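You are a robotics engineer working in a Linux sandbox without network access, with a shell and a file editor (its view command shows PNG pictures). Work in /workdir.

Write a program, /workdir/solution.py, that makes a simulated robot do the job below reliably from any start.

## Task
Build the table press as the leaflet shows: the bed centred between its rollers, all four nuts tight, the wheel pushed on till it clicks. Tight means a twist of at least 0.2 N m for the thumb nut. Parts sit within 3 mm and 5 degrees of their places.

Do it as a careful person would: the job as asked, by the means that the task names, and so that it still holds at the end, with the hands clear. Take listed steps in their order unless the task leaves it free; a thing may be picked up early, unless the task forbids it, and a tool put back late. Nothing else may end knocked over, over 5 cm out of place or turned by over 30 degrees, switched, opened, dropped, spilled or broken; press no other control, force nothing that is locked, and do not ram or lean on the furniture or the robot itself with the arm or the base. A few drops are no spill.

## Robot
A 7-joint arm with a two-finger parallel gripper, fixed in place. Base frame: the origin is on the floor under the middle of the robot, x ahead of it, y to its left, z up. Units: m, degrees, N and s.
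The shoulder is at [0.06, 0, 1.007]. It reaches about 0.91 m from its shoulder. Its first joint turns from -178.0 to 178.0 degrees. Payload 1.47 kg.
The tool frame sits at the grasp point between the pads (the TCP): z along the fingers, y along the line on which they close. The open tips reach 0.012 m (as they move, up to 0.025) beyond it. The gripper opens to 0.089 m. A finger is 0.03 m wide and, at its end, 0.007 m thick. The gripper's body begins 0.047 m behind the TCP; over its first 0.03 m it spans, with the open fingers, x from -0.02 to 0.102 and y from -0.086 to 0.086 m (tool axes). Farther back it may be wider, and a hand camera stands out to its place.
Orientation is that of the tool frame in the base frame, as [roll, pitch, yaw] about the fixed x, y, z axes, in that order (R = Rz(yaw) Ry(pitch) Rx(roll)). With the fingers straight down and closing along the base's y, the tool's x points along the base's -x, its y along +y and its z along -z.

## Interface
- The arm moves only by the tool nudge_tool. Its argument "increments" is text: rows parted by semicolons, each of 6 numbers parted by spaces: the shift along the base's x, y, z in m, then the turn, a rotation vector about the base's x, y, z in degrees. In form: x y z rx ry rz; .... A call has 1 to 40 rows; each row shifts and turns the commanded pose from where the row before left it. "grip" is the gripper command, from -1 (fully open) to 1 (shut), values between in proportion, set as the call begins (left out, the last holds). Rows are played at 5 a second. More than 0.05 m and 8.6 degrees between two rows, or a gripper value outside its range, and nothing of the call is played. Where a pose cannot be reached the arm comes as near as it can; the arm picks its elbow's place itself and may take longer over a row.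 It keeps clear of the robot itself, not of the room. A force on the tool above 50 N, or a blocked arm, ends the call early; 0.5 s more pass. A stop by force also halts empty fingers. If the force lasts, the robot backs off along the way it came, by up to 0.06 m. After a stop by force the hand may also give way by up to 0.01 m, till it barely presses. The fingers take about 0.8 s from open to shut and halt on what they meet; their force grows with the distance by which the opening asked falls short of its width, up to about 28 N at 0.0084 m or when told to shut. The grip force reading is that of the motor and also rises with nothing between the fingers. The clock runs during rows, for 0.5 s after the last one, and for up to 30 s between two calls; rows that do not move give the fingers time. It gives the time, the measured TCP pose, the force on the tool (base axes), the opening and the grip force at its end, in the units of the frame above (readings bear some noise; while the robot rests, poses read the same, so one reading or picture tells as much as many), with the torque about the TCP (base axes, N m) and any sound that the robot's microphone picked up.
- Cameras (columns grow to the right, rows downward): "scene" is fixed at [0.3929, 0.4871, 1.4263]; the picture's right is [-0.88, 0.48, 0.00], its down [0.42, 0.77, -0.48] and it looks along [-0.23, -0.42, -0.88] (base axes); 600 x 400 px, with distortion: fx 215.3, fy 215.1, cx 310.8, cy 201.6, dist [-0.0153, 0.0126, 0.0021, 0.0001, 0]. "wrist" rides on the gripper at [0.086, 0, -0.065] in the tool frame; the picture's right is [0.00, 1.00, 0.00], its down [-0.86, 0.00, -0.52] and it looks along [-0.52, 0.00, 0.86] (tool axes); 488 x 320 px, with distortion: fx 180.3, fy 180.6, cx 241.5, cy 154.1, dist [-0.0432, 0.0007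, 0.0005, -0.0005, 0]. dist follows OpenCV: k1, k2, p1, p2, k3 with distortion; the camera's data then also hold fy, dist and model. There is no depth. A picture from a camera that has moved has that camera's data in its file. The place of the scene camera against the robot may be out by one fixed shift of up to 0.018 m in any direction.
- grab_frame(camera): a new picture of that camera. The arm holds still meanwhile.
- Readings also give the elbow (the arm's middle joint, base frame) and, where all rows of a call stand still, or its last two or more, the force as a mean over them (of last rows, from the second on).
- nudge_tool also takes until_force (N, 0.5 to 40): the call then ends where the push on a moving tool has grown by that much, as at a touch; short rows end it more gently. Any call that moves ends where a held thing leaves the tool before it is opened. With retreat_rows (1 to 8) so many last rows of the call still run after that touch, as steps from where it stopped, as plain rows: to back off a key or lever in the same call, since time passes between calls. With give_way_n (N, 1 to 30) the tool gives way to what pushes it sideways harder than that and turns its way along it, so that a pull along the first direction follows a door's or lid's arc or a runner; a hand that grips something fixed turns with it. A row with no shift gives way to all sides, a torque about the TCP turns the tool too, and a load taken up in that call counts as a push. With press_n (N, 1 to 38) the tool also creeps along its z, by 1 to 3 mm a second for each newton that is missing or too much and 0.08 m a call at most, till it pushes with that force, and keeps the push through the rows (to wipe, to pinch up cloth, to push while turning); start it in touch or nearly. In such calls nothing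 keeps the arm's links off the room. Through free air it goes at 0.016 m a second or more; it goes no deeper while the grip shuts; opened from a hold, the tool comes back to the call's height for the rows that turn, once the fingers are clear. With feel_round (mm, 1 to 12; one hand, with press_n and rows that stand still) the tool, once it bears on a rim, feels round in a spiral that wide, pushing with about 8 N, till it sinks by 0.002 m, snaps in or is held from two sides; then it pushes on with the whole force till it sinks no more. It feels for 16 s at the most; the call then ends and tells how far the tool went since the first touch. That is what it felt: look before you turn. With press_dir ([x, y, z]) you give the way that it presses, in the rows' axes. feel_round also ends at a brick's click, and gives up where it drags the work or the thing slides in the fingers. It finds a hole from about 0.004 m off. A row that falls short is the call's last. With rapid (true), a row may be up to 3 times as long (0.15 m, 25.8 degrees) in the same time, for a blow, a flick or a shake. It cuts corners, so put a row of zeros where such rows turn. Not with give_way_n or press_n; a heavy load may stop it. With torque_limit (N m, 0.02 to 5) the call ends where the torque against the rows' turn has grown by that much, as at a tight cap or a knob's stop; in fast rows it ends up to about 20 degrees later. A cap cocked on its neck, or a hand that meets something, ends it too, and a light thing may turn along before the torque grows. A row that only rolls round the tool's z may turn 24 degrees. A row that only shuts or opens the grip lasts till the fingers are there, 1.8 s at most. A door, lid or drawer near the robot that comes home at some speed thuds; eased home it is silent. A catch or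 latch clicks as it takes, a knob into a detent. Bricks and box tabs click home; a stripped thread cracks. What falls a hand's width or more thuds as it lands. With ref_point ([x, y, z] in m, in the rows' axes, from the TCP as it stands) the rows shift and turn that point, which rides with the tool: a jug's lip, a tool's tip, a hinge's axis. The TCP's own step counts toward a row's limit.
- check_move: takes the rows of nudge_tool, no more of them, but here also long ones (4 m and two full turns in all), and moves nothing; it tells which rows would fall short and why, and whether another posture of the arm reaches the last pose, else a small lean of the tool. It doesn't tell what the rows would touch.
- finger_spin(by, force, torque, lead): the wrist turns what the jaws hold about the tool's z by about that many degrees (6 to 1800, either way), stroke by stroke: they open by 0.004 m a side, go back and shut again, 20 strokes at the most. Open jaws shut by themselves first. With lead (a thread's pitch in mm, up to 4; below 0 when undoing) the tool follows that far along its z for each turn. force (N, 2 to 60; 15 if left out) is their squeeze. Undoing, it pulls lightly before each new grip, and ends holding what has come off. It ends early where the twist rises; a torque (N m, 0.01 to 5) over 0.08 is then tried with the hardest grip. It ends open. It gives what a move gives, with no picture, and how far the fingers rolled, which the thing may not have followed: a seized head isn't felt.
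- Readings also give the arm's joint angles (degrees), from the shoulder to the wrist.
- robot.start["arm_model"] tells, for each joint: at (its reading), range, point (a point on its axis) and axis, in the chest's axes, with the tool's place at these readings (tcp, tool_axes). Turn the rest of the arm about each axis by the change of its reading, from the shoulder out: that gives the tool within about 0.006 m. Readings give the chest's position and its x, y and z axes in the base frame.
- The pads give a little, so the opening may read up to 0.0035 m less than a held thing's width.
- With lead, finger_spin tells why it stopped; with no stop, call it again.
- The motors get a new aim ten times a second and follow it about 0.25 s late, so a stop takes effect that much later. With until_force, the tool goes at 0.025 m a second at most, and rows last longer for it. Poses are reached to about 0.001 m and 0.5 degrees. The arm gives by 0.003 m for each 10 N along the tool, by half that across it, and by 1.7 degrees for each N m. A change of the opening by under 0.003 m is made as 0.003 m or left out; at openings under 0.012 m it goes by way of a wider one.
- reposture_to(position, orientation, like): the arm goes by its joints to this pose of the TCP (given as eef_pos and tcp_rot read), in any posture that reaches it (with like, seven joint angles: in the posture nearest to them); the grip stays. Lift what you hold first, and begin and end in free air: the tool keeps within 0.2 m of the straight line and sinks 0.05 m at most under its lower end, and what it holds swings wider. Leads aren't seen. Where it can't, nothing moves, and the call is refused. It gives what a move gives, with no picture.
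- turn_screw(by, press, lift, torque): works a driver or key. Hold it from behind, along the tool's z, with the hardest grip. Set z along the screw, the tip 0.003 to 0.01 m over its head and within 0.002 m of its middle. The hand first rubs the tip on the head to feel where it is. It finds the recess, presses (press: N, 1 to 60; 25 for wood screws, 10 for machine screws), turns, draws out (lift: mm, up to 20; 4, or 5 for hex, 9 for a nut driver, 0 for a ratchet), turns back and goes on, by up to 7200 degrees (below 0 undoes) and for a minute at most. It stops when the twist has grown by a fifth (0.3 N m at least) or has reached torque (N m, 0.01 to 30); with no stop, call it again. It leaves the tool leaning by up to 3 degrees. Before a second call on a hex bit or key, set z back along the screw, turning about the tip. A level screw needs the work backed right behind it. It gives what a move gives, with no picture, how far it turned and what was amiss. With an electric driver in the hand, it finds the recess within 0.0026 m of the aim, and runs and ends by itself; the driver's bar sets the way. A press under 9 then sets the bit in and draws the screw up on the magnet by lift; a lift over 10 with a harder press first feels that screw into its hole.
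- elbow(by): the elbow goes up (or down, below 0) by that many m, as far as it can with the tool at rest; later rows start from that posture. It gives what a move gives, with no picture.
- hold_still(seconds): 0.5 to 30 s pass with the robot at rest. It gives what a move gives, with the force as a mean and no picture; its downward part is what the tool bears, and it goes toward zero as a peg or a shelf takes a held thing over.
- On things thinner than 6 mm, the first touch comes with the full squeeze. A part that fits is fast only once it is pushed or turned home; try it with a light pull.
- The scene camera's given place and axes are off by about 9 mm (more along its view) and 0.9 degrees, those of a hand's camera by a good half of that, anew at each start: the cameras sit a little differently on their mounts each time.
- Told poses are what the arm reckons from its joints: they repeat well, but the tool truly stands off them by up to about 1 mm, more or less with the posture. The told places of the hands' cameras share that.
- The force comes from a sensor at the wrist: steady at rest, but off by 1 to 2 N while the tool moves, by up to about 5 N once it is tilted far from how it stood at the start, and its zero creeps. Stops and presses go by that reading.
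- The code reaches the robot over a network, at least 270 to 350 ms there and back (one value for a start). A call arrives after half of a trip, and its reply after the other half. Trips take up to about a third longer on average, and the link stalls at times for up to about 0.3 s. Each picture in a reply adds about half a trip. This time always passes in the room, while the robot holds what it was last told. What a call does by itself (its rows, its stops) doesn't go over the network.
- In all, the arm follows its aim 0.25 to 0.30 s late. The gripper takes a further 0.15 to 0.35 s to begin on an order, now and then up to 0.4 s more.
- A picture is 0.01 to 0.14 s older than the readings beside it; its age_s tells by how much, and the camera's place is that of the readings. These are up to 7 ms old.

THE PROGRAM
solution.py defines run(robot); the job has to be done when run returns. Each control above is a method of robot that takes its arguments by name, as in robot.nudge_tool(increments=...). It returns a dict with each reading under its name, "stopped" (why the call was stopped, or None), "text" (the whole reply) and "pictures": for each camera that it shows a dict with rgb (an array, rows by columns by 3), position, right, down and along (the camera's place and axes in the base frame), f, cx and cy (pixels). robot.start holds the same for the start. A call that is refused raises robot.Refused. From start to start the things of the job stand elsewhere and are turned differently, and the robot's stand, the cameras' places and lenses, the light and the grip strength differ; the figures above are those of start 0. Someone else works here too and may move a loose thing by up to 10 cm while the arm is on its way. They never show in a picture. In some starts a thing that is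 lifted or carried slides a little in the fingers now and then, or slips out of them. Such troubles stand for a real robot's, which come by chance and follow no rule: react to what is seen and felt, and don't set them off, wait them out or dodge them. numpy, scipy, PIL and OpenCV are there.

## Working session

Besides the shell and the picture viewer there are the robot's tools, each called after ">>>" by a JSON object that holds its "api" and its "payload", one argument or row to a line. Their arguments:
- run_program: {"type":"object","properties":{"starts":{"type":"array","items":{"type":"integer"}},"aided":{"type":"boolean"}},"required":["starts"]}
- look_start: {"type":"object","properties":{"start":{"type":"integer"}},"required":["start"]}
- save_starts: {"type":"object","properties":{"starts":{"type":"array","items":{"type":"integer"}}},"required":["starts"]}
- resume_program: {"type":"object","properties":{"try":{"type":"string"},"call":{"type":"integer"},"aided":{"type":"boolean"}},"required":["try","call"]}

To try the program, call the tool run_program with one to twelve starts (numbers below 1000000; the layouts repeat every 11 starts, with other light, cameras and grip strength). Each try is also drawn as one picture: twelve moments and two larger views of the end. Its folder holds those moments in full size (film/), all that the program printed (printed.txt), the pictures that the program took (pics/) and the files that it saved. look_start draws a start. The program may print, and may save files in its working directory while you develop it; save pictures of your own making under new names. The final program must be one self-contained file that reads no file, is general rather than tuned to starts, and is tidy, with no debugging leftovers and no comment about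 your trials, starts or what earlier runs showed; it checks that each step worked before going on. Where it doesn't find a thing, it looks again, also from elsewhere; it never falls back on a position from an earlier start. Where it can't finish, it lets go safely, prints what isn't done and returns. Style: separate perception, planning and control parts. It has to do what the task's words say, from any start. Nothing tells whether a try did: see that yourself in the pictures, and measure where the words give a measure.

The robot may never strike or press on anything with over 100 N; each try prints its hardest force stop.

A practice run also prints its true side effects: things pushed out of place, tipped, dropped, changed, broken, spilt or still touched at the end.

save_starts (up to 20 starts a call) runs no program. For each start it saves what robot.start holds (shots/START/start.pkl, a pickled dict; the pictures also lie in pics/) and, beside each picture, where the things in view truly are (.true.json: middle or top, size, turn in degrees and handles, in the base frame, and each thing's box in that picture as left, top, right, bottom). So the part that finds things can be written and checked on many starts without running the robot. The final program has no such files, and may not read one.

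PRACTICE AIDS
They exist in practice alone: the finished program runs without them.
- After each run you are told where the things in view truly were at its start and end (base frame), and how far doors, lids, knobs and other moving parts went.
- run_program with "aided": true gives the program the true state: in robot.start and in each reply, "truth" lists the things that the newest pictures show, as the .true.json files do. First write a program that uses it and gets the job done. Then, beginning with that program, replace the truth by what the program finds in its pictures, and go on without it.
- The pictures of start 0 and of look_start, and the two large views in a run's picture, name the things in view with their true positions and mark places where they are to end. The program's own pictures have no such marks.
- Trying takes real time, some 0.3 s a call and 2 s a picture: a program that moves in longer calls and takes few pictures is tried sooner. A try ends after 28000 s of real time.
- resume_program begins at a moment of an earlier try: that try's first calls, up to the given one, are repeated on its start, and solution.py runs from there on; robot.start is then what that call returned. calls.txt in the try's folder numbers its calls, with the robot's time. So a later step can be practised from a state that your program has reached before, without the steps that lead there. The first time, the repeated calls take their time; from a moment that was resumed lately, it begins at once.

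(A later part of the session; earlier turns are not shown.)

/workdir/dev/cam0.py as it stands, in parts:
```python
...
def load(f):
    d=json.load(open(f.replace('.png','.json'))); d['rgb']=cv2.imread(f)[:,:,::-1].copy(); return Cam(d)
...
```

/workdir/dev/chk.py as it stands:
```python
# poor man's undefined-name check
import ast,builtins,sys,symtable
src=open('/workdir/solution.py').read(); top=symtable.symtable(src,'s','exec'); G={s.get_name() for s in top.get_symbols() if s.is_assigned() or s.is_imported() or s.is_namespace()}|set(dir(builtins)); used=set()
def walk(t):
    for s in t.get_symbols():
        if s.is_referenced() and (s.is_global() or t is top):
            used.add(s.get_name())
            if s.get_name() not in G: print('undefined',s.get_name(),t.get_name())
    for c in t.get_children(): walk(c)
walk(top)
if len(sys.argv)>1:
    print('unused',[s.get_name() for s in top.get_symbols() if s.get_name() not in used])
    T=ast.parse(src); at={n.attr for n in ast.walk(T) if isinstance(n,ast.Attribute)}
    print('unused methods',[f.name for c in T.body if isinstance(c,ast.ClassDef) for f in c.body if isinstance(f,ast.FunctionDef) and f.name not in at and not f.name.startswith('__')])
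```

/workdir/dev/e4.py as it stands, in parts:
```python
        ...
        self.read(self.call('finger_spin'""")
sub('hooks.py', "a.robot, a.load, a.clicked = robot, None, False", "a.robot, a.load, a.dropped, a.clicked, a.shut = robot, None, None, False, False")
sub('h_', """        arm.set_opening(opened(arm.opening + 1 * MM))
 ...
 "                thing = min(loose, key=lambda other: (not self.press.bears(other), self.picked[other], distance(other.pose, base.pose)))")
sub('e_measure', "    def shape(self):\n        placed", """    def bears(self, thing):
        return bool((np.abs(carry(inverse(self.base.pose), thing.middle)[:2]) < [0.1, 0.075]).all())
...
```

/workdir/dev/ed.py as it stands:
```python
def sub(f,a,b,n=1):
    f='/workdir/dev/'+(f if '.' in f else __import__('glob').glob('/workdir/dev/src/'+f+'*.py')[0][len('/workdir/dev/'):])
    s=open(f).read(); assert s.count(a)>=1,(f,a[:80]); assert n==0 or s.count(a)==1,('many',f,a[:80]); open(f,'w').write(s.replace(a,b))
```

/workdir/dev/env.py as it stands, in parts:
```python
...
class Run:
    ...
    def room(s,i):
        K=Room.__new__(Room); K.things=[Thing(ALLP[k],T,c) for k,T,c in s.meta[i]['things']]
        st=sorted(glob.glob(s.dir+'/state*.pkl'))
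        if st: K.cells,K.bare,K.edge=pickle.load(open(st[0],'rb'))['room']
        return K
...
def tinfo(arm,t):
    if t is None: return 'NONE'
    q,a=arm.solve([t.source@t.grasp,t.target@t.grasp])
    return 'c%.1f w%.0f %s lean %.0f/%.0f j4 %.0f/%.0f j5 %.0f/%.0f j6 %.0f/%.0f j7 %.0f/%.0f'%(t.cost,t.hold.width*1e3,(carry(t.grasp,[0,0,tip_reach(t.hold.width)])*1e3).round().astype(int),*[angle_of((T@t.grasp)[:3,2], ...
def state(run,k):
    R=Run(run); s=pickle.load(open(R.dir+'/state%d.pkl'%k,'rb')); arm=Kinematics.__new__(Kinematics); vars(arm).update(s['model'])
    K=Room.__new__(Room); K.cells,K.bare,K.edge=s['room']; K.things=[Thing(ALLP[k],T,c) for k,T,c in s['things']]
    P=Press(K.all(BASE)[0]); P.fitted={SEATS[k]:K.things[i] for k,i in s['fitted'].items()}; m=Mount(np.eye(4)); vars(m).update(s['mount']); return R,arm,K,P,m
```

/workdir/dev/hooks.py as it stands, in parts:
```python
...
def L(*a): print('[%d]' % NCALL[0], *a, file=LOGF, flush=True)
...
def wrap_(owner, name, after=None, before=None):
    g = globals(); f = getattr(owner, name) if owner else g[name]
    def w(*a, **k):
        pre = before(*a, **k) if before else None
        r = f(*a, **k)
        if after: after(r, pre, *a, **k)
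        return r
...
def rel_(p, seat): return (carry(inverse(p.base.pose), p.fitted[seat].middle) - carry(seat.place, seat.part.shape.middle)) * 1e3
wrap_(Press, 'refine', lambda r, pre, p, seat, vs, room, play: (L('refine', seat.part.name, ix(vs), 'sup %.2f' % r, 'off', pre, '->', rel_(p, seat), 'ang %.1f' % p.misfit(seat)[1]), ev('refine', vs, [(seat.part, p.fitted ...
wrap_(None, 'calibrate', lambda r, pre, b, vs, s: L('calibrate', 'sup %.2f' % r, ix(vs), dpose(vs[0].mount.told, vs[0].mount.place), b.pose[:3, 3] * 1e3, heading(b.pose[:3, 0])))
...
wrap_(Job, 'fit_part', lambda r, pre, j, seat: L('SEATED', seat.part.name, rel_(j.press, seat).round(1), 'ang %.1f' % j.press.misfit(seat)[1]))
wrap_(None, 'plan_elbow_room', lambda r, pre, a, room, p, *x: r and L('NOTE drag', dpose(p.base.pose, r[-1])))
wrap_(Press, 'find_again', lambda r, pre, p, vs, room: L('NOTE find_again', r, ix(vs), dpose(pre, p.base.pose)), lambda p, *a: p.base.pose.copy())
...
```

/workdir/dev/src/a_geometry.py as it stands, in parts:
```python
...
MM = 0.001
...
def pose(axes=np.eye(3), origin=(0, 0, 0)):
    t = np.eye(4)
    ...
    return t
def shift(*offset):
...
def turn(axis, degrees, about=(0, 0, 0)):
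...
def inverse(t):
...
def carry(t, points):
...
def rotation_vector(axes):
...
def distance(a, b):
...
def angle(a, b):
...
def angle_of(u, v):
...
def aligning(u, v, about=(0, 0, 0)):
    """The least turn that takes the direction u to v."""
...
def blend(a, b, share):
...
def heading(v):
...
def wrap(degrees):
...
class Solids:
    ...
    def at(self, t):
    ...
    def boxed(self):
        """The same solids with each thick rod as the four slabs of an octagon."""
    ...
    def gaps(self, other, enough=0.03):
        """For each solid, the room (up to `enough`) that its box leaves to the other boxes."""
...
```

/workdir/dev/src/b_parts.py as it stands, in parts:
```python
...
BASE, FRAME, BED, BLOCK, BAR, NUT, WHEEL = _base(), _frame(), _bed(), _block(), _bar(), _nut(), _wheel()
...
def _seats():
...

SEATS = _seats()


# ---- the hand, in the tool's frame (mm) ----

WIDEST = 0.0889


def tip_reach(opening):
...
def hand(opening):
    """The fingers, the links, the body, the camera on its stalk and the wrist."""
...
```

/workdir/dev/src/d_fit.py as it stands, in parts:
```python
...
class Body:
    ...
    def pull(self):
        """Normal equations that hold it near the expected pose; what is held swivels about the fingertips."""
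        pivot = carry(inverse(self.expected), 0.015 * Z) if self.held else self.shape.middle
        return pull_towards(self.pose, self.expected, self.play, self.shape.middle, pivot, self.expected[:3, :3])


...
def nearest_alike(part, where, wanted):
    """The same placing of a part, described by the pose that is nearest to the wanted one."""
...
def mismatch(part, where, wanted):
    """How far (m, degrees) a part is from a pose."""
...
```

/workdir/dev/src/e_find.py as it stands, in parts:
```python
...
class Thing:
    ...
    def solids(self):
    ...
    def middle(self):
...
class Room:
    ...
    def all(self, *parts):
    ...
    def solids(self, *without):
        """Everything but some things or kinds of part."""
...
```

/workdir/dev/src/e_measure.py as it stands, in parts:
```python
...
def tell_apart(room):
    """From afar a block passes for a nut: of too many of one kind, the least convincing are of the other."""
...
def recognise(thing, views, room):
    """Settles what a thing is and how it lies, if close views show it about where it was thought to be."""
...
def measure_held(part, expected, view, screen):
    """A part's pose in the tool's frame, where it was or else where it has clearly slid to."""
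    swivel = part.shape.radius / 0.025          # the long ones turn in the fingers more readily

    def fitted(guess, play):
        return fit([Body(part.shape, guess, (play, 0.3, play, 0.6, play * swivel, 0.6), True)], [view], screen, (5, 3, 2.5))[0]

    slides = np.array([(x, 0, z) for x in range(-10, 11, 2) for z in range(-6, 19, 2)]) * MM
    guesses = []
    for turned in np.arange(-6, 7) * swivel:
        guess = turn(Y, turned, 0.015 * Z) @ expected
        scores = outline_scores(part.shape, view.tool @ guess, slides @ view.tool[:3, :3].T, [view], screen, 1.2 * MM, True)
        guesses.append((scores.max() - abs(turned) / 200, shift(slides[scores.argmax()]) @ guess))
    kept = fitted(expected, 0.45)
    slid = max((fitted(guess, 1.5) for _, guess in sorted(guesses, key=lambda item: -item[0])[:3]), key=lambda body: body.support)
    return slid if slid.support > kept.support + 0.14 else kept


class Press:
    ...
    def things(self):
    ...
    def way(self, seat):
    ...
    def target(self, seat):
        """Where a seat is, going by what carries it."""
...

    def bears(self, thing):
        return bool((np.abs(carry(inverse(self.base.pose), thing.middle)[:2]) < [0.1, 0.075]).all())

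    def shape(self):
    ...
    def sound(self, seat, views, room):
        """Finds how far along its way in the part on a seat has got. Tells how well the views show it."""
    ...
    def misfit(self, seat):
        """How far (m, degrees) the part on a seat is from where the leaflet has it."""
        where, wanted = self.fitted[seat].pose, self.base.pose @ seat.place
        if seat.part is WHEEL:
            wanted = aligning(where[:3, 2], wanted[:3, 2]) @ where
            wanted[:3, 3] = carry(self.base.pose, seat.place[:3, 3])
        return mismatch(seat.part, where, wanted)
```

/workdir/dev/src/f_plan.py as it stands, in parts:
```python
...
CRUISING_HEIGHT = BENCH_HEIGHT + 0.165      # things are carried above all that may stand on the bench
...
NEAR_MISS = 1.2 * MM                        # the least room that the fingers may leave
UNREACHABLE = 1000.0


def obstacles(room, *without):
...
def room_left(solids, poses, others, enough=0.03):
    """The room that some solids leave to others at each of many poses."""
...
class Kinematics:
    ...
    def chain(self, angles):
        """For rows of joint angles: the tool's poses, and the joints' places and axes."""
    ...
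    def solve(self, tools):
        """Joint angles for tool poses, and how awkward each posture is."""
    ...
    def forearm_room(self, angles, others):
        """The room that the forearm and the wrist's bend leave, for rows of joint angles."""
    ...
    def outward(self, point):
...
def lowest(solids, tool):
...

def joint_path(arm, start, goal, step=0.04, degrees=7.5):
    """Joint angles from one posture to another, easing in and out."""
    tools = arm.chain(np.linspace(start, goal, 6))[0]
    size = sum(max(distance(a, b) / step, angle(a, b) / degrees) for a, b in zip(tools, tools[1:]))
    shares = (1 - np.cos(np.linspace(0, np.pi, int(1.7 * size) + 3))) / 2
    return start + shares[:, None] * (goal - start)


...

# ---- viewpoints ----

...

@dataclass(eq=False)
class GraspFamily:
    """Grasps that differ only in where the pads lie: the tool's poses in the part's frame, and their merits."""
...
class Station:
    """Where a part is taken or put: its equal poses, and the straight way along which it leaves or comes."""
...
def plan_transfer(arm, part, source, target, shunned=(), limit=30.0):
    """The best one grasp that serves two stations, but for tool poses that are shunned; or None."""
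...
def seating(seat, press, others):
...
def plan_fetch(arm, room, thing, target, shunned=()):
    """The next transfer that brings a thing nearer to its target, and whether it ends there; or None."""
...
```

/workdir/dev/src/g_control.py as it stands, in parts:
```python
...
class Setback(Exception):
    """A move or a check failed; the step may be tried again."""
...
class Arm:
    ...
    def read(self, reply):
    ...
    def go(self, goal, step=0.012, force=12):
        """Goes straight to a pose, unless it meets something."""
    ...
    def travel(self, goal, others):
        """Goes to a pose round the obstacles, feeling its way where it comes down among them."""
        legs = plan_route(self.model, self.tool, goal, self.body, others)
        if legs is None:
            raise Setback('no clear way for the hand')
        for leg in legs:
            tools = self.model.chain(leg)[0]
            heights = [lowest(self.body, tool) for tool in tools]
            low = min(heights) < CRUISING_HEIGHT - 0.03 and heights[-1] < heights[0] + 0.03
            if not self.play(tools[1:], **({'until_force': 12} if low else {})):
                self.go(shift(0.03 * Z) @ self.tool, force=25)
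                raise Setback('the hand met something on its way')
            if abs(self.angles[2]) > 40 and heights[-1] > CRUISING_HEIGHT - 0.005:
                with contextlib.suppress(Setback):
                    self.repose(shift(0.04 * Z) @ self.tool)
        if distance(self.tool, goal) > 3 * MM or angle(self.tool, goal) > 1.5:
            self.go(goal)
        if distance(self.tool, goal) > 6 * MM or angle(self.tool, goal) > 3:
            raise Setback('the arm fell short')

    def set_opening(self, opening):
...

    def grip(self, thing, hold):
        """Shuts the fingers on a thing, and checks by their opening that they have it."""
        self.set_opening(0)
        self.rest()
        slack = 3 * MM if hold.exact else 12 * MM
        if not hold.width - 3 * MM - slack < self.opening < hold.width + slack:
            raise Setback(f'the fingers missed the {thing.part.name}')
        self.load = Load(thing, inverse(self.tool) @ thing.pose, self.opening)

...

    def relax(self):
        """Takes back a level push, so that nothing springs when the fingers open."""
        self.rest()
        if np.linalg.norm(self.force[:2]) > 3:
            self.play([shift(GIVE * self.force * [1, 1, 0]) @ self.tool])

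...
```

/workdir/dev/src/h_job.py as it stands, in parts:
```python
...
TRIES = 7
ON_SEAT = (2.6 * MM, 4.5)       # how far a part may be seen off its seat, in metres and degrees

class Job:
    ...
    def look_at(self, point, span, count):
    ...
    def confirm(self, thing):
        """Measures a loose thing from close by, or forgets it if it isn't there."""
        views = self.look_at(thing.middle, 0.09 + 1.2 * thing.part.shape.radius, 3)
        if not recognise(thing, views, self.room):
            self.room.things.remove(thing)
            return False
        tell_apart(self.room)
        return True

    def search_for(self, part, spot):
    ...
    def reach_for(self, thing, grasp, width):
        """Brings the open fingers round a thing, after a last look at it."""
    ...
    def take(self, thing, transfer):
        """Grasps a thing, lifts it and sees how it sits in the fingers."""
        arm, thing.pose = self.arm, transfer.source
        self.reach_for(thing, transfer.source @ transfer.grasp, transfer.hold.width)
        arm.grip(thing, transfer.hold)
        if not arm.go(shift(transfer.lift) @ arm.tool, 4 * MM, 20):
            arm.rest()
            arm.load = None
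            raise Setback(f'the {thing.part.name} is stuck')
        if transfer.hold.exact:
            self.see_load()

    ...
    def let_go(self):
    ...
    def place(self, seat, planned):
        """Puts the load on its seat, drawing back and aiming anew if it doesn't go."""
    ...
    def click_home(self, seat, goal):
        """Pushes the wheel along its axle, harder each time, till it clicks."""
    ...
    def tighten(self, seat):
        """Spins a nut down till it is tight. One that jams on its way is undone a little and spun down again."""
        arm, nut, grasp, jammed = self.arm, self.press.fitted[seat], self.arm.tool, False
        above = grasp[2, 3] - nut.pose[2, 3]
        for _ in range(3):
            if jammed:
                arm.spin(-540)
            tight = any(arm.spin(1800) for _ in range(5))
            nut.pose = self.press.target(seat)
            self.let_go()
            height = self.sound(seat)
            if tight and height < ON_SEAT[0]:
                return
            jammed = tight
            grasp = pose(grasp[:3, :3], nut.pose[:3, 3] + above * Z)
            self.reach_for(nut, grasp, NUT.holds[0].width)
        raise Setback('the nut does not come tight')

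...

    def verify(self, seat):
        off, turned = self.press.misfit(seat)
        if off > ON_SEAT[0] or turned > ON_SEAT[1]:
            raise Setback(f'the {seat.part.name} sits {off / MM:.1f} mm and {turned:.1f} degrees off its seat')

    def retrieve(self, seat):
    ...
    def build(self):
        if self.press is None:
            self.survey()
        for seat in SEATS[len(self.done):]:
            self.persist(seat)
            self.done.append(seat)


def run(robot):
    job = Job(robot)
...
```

```bash
cd /workdir/dev; cat > e6.py <<'E'
from ed import sub
import re
s=open('src/f_plan.py').read()
a=s.index('def joint_path('); b=s.index('# ---- viewpoints ----')
s=s[:a]+'''def eased(rows):
    """Shares of a way of so many rows at full speed, easing in and out."""
    return (1 - np.cos(np.linspace(0, np.pi, int(1.7 * rows) + 3))) / 2


def line(arm, start, goal, step=0.04):
    """Tool poses and joint angles along a straight leg."""
    tools = np.array([blend(start, goal, share) for share in eased(distance(start, goal) / step)])
    return tools, arm.solve(tools)[0]


def swing(arm, start, goal, step=0.04):
    """Tool poses and joint angles along a leg on which all the joints turn evenly."""
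    first, last = arm.solve([start, goal])[0]
    tools = arm.chain(np.linspace(first, last, 6))[0]
    rows = sum(max(distance(a, b), angle(a, b) * 0.0053) for a, b in zip(tools, tools[1:])) / step
    angles = first + eased(rows)[:, None] * (last - first)
    return arm.chain(angles)[0], angles


def plan_route(arm, start, goal, body, others):
    """Legs, each a row of tool poses, along which the hand and its load clear everything; or None."""
    def spare(tools, angles):
        return min(room_left(body, tools, others).min(), arm.forearm_room(angles, others).min())

    def ways_up(tool, margin):
        rise = max(CRUISING_HEIGHT - lowest(body, tool), 0)
        tops = [shift((rise + extra) * Z - inward * arm.outward(tool[:3, 3])) @ tool for extra, inward in DETOURS]
        return [(k, top) for k, (top, awkward) in enumerate(zip(tops, arm.solve(tops)[1]))
                if awkward < UNREACHABLE and spare(*line(arm, tool, top, 0.02)) >= margin]

    ends = [spare(tool, arm.solve(tool)[0]) for tool in (start, goal)]
    margins = [min(0.015, gap - 0.3 * abs(gap) - 1 * MM) for gap in ends]
    if distance(start, goal) < 0.2 and spare(*swing(arm, start, goal, 0.02)) >= min(margins):
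        return [swing(arm, start, goal)[0]]
    pairs = itertools.product(ways_up(start, margins[0]), ways_up(goal, margins[1]))
    for (_, up), (_, down) in sorted(pairs, key=lambda pair: pair[0][0] + pair[1][0]):
        if spare(*swing(arm, up, down, 0.02)) >= 0.022:
            legs = [line(arm, start, up), swing(arm, up, down), line(arm, down, goal)]
            return [tools for tools, angles in legs if np.ptp(angles, axis=0).max() > 0.05]
    return None


'''+s[b:]
open('src/f_plan.py','w').write(s)
sub('f_', "UNREACHABLE = 1000.0\n", "DETOURS = [(0, 0), (0, 0.04), (0.04, 0.09), (0.04, -0.04), (0.08, 0.16), (0.14, 0.24)]     # farther up, and inward\nUNREACHABLE = 1000.0\n")
sub('g_', """        for leg in legs:
            tools = self.model.chain(leg)[0]
""", """        for tools in legs:
""")
sub('g_', '''    def grip(self, thing, hold):
        """Shuts the fingers on a thing, and checks by their opening that they have it."""
        self.set_opening(0)
''', '''    def grip(self, thing, hold, grasp):
        """Shuts the fingers on a thing, and checks by their opening that they have it."""
        seen = inverse(self.tool) @ thing.pose
        self.set_opening(0)
''')
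sub('g_', "Load(thing, inverse(self.tool) @ thing.pose, self.opening)", "Load(thing, squared(seen, inverse(grasp)), self.opening)")
sub('g_', '''@dataclass(eq=False)
class Load:''', '''def squared(seen, planned):
    """How a thing sits once the pads have squared it: as planned across them, and as it was seen along them."""
    motion = seen @ inverse(planned)
    return shift((carry(motion, PADS) - PADS) * [1, 0, 1]) @ turn(Y, np.degrees(rotation_vector(motion)[1]), PADS) @ planned


@dataclass(eq=False)
class Load:''')
sub('b_', "WIDEST = 0.0889\n", "WIDEST = 0.0889\nPADS = 0.015 * Z        # about where the fingertips hold things\n")
sub('d_', "carry(inverse(self.expected), 0.015 * Z)", "carry(inverse(self.expected), PADS)")
sub('e_measure', "turn(Y, turned, 0.015 * Z)", "turn(Y, turned, PADS)")
sub('g_', '''    def relax(self):''', '''    def slide_to(self, wanted):
        """Slides the load, which rests on something level, to a pose."""
        for _ in range(4):
            where = self.load.thing.pose
            off, yaw = (wanted - where)[:3, 3] * [1, 1, 0], wrap(heading(wanted[:3, 0]) - heading(where[:3, 0]))
            if np.linalg.norm(off) < 0.4 * MM or not self.go(shift(off) @ turn(Z, yaw, where[:3, 3]) @ self.tool, 1 * MM, 20):
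                break

    def relax(self):''')
sub('e_measure', '''        """How far (m, degrees) the part on a seat is from where the leaflet has it."""
        where, wanted = self.fitted[seat].pose, self.base.pose @ seat.place
        if seat.part is WHEEL:
            wanted = aligning(where[:3, 2], wanted[:3, 2]) @ where
            wanted[:3, 3] = carry(self.base.pose, seat.place[:3, 3])
        return mismatch(seat.part, where, wanted)''', '''        """How far the part on a seat is from where the leaflet has it: sideways and in height (m), and in degrees."""
        thing, wanted = self.fitted[seat], self.base.pose @ seat.place
        off = thing.middle - carry(wanted, seat.part.shape.middle)
        turned = angle_of(thing.pose[:3, 2], wanted[:3, 2]) if seat.part is WHEEL else mismatch(seat.part, thing.pose, wanted)[1]
        return float(np.linalg.norm(off[:2])), float(abs(off[2])), turned''')
sub('hooks.py', "misfit(seat)[1]", "misfit(seat)[2]", 0)
sub('h_', "ON_SEAT = (2.6 * MM, 4.5)       # how far a part may be seen off its seat, in metres and degrees", "ON_SEAT = (2.7 * MM, 3.2 * MM, 5)       # how far a part may seem off its seat: sideways, in height and in degrees")
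sub('h_', "height < ON_SEAT[0]", "height < ON_SEAT[1]")
sub('h_', """        off, turned = self.press.misfit(seat)
        if off > ON_SEAT[0] or turned > ON_SEAT[1]:
            raise Setback(f'the {seat.part.name} sits {off / MM:.1f} mm and {turned:.1f} degrees off its seat')
""", """        if np.greater(self.press.misfit(seat), ON_SEAT).any():
            raise Setback(f'the {seat.part.name} is off its seat')
""")
sub('h_', """        views = self.look_at(thing.middle, 0.09 + 1.2 * thing.part.shape.radius, 3)
        if not recognise(thing, views, self.room):
            self.room.things.remove(thing)
            return False
        tell_apart(self.room)
        return True
""", """        with contextlib.suppress(Setback):
            if recognise(thing, self.look_at(thing.middle, 0.09 + 1.2 * thing.part.shape.radius, 3), self.room):
                tell_apart(self.room)
                return True
        self.room.things.remove(thing)
        return False
""")
sub('h_', "        arm.grip(thing, transfer.hold)\n", "        arm.grip(thing, transfer.hold, transfer.grasp)\n")
sub('h_', """            if seat.part is WHEEL:
                self.click_home(seat, goal)
            self.let_go()
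            self.sound(seat)
        self.verify(seat)
""", """            if seat.part is BED:
                arm.slide_to(press.bed_place())
            if seat.part is WHEEL:
                self.click_home(seat, goal)
            self.let_go()
            self.sound(seat)
        self.verify(seat)
""")
sub('h_', """    def verify(self, seat):
""", """    def centre_bed(self, tolerance):
        \"\"\"Shifts the bed by a handle till it lies in the middle.\"\"\"
        arm, press, bed = self.arm, self.press, self.press.fitted[BED_SEAT]
        for _ in range(3):
            if press.misfit(BED_SEAT)[0] < tolerance:
                return
            here, there = (Station(where[None], 0 * Z, obstacles(self.room, bed)) for where in (bed.pose, press.bed_place()))
            transfer = plan_transfer(arm.model, BED, here, there)
            if transfer is None:
                return
            self.reach_for(bed, bed.pose @ transfer.grasp, transfer.hold.width)
            arm.grip(bed, transfer.hold, transfer.grasp)
            arm.slide_to(press.bed_place())
            self.let_go()
            self.sound(BED_SEAT)

    def verify(self, seat):
        if seat is BED_SEAT:
            self.centre_bed(1.2 * MM)
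""")
sub('h_', "if seat.part is BED:\n                arm.slide_to", "if seat is BED_SEAT:\n                arm.slide_to")
sub('h_', """            self.done.append(seat)
""", """            self.done.append(seat)
        self.sound(BED_SEAT)
        self.centre_bed(2.2 * MM)
""")
sub('b_', "SEATS = _seats()\n", "SEATS = _seats()\nBED_SEAT = next(seat for seat in SEATS if seat.part is BED)\n")
sub('e_measure', "    def bears(self, thing):", """    def bed_place(self):
        return nearest_alike(BED, self.base.pose @ BED_SEAT.place, self.fitted[BED_SEAT].pose)

    def bears(self, thing):""")
sub('hooks.py', "wrap_(None, 'plan_elbow_room'", "wrap_(Job, 'centre_bed', before=lambda j, t: L('NOTE bed', rel_(j.press, BED_SEAT).round(1)))\nwrap_(None, 'plan_elbow_room'")
E
python3 e6.py; ./build.sh hooks.py; python3 chk.py
cat > t18.py <<'E'
exec(open('/workdir/dev/env.py').read())
for run in ('019_start1','019_start3','019_start4','019_start5','019_start7','019_start8','019_start9'):
    R,arm,K,P,m=state(run,13); w=K.all(WHEEL)[0]; seat=SEATS[-1]
    for s,n in zip(SEATS[9:13],K.all(NUT)): n.pose=P.target(s); P.fitted[s]=n
    O=obstacles(K,w); tr,fin=plan_fetch(arm,K,w,seating(seat,P,O)); print(run,tinfo(arm,tr),fin)
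    if not fin: continue
    body=hand(0.028)+WHEEL.shape.solids.at(inverse(tr.grasp)).boxed(); goal=shift(P.way(seat)*0.027)@tr.target@tr.grasp
    t0=time.time(); legs=plan_route(arm,shift(0.03*Z)@tr.source@tr.grasp,goal,body,O); print('   ',room_left(body,goal,O),legs and [len(l) for l in legs],'%.2fs'%(time.time()-t0))
E
python3 t18.py & python3 t14.py 3 7 | cut -c1-250; wait
```

```text
2312 /workdir/solution.py
019_start1 c6.0 w28 [10  0 16] lean 46/60 j4 96/168 j5 -69/89 j6 45/59 j7 121/76 True
    [0.0098] [8, 36, 9] 0.25s
019_start3 c4.9 w28 [  0 -12  17] lean 60/42 j4 77/65 j5 -80/-34 j6 55/88 j7 126/2 True
    [0.0073] None 0.17s
019_start4 c5.1 w28 [-11   0  17] lean 53/47 j4 83/143 j5 -72/78 j6 53/45 j7 123/86 True
    [0.0098] [8, 32, 9] 0.25s
019_start5 c6.0 w28 [  0 -11  17] lean 53/47 j4 86/145 j5 -70/-95 j6 56/36 j7 125/-86 True
    [0.0098] [8, 61, 9] 0.25s
019_start7 c4.2 w28 [ 0 11 17] lean 53/40 j4 102/71 j5 -73/21 j6 54/95 j7 132/6 True
    [0.0046] [8, 31, 8] 0.23s
019_start8 c5.7 w28 [-12   0  17] lean 61/41 j4 67/134 j5 -73/83 j6 63/31 j7 123/105 True
    [0.0098] [8, 34, 9] 0.27s
019_start9 c5.1 w28 [11  0 17] lean 53/47 j4 77/137 j5 -68/-83 j6 56/41 j7 121/-88 True
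    [0.0098] [8, 60, 9] 0.25s
3 26.0s - - - - - - - - - - - - - - - - - - - - - - - - - - 5.7 - 5.8 - 5.7 5.7 5.7 - 5.8 5.6 5.6 5.6 4.6 - 4.6 4.6 4.9 - 4.9 4.9 5.4 (array([-45.,   0.,  -0.]), 26.999999999999996)
7 23.6s - - - - - - - 8.8 - - - - - - - - - - - - - - - - - 10.0 7.4 5.1 6.0 5.7 - 5.3 6.2 8.4 5.7 5.8 5.3 4.9 5.0 4.9 5.1 4.2 5.3 4.2 5.0 4.2 4.9 4.3 4.9 4.5 4.9 4.3 (array([-45.,  -0.,  -0.]), -26.999999999999968)
```

```bash
cd /workdir/dev; cat > t19.py <<'E'
exec(open('/workdir/dev/env.py').read())
R,arm,K,P,m=state('019_start3',13); w=K.all(WHEEL)[0]; seat=SEATS[-1]
for s,n in zip(SEATS[9:13],K.all(NUT)): n.pose=P.target(s); P.fitted[s]=n
O=obstacles(K,w); tr,fin=plan_fetch(arm,K,w,seating(seat,P,O))
body=hand(0.028)+WHEEL.shape.solids.at(inverse(tr.grasp)).boxed(); goal=shift(P.way(seat)*0.027)@tr.target@tr.grasp
for g in (goal,shift(0.03*Z)@tr.source@tr.grasp):
  for d in DETOURS:
    T=shift((max(CRUISING_HEIGHT-lowest(body,g),0)+d[0])*Z-d[1]*arm.outward(g[:3,3]))@g; tl,an=line(arm,g,T,0.02); r=room_left(body,tl,O)
    k=r.argmin(); print(d,'%.1f'%arm.solve(T)[1][0],(r*1e3).round()[:12],body.at(tl[k]).gaps(O).argmin(),'arm',(arm.forearm_room(an,O).min()*1e3).round())
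E
python3 t19.py
```

```text
(0, 0) 1000.0 [ 7.  8. 10. 10. 10. 10. 10. 11. 25. 30. 30. 30.] 16 arm 30.0
(0, 0.04) 0.9 [ 7.  9.  8.  6.  5.  2.  3. 10.  6.  4.  6. 17.] 24 arm 30.0
(0.04, 0.09) 0.9 [  7.   8.   8.   5.   1.   4.   5.   4.  -2.  -4. -12.   3.] 24 arm 30.0
(0.04, -0.04) 1000.0 [ 7.  8.  9. 11. 14. 17. 20. 23. 30. 30. 30. 30.] 16 arm 30.0
(0.08, 0.16) 0.9 [  7.   8.   8.   5.   1.  -0.   4.   2.  -3.  -8. -12. -11.] 24 arm 30.0
(0.14, 0.24) 0.9 [  7.   8.   8.   5.   2.  -2.   1.   5.  -0.  -4. -12. -11.] 24 arm 30.0
(0, 0) 2.5 [29. 30. 30. 30. 30. 30. 30. 30. 30. 30. 30. 30.] 30 arm 30.0
(0, 0.04) 2.7 [29. 30. 30. 30. 30. 30. 30. 30. 30. 30. 30. 30.] 30 arm 30.0
(0.04, 0.09) 2.6 [29. 30. 30. 30. 30. 30. 30. 30. 30. 30. 30. 30.] 30 arm 30.0
(0.04, -0.04) 2.3 [29. 30. 30. 30. 30. 30. 30. 30. 30. 30. 30. 30.] 30 arm 30.0
(0.08, 0.16) 2.5 [29. 30. 30. 30. 30. 30. 30. 30. 30. 30. 30. 30.] 30 arm 30.0
(0.14, 0.24) 2.3 [29. 30. 30. 30. 30. 30. 30. 30. 30. 30. 30. 30.] 30 arm 30.0
```

```bash
cd /workdir/dev; ls; cat cfg.json; wc -l src/*; cat build.sh
```

```text
build.sh
cam0.py
cfg.json
chk.py
col.pkl
col0.py
crop.py
dbg.py
e1.py
e2.py
e3.py
e4.py
e5.py
e6.py
ed.py
env.py
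ex1.py
ex2.py
hooks.py
ims.py
kin0.py
lab0.pkl
lab1.pkl
lab10.pkl
lab2.pkl
lab3.pkl
lab4.pkl
lab5.pkl
lab6.pkl
lab7.pkl
lab8.pkl
lab9.pkl
label.py
lg.sh
lib0.py
meas.pkl
measure.py
mkviews.py
room0.pkl
room1.pkl
room10.pkl
room2.pkl
room3.pkl
room4.pkl
room5.pkl
room6.pkl
room7.pkl
room8.pkl
room9.pkl
shapes_fit.py
sheet.py
src
t1.py
t10.py
t11.py
t12.py
t13.py
t14.py
t15.py
t16.py
t17.py
t18.py
t19.py
t2.py
t3.py
t4.py
t5.py
t6.py
t7.py
t8.py
t9.py
views.py
x1.py
x2.py
{"exec":"/workdir/dev/x2.py"}
   303 src/a_geometry.py
   195 src/b_parts.py
   145 src/c_camera.py
   182 src/d_fit.py
   151 src/e_find.py
   189 src/e_measure.py
   447 src/f_plan.py
   197 src/g_control.py
   406 src/h_job.py
  2215 total
#!/bin/bash
# build.sh [extra files]: concatenates the sources (and dev extras) into solution.py
cd /workdir/dev; cat src/*.py "$@" > /workdir/solution.py; python3 -m py_compile /workdir/solution.py && wc -l /workdir/solution.py
```

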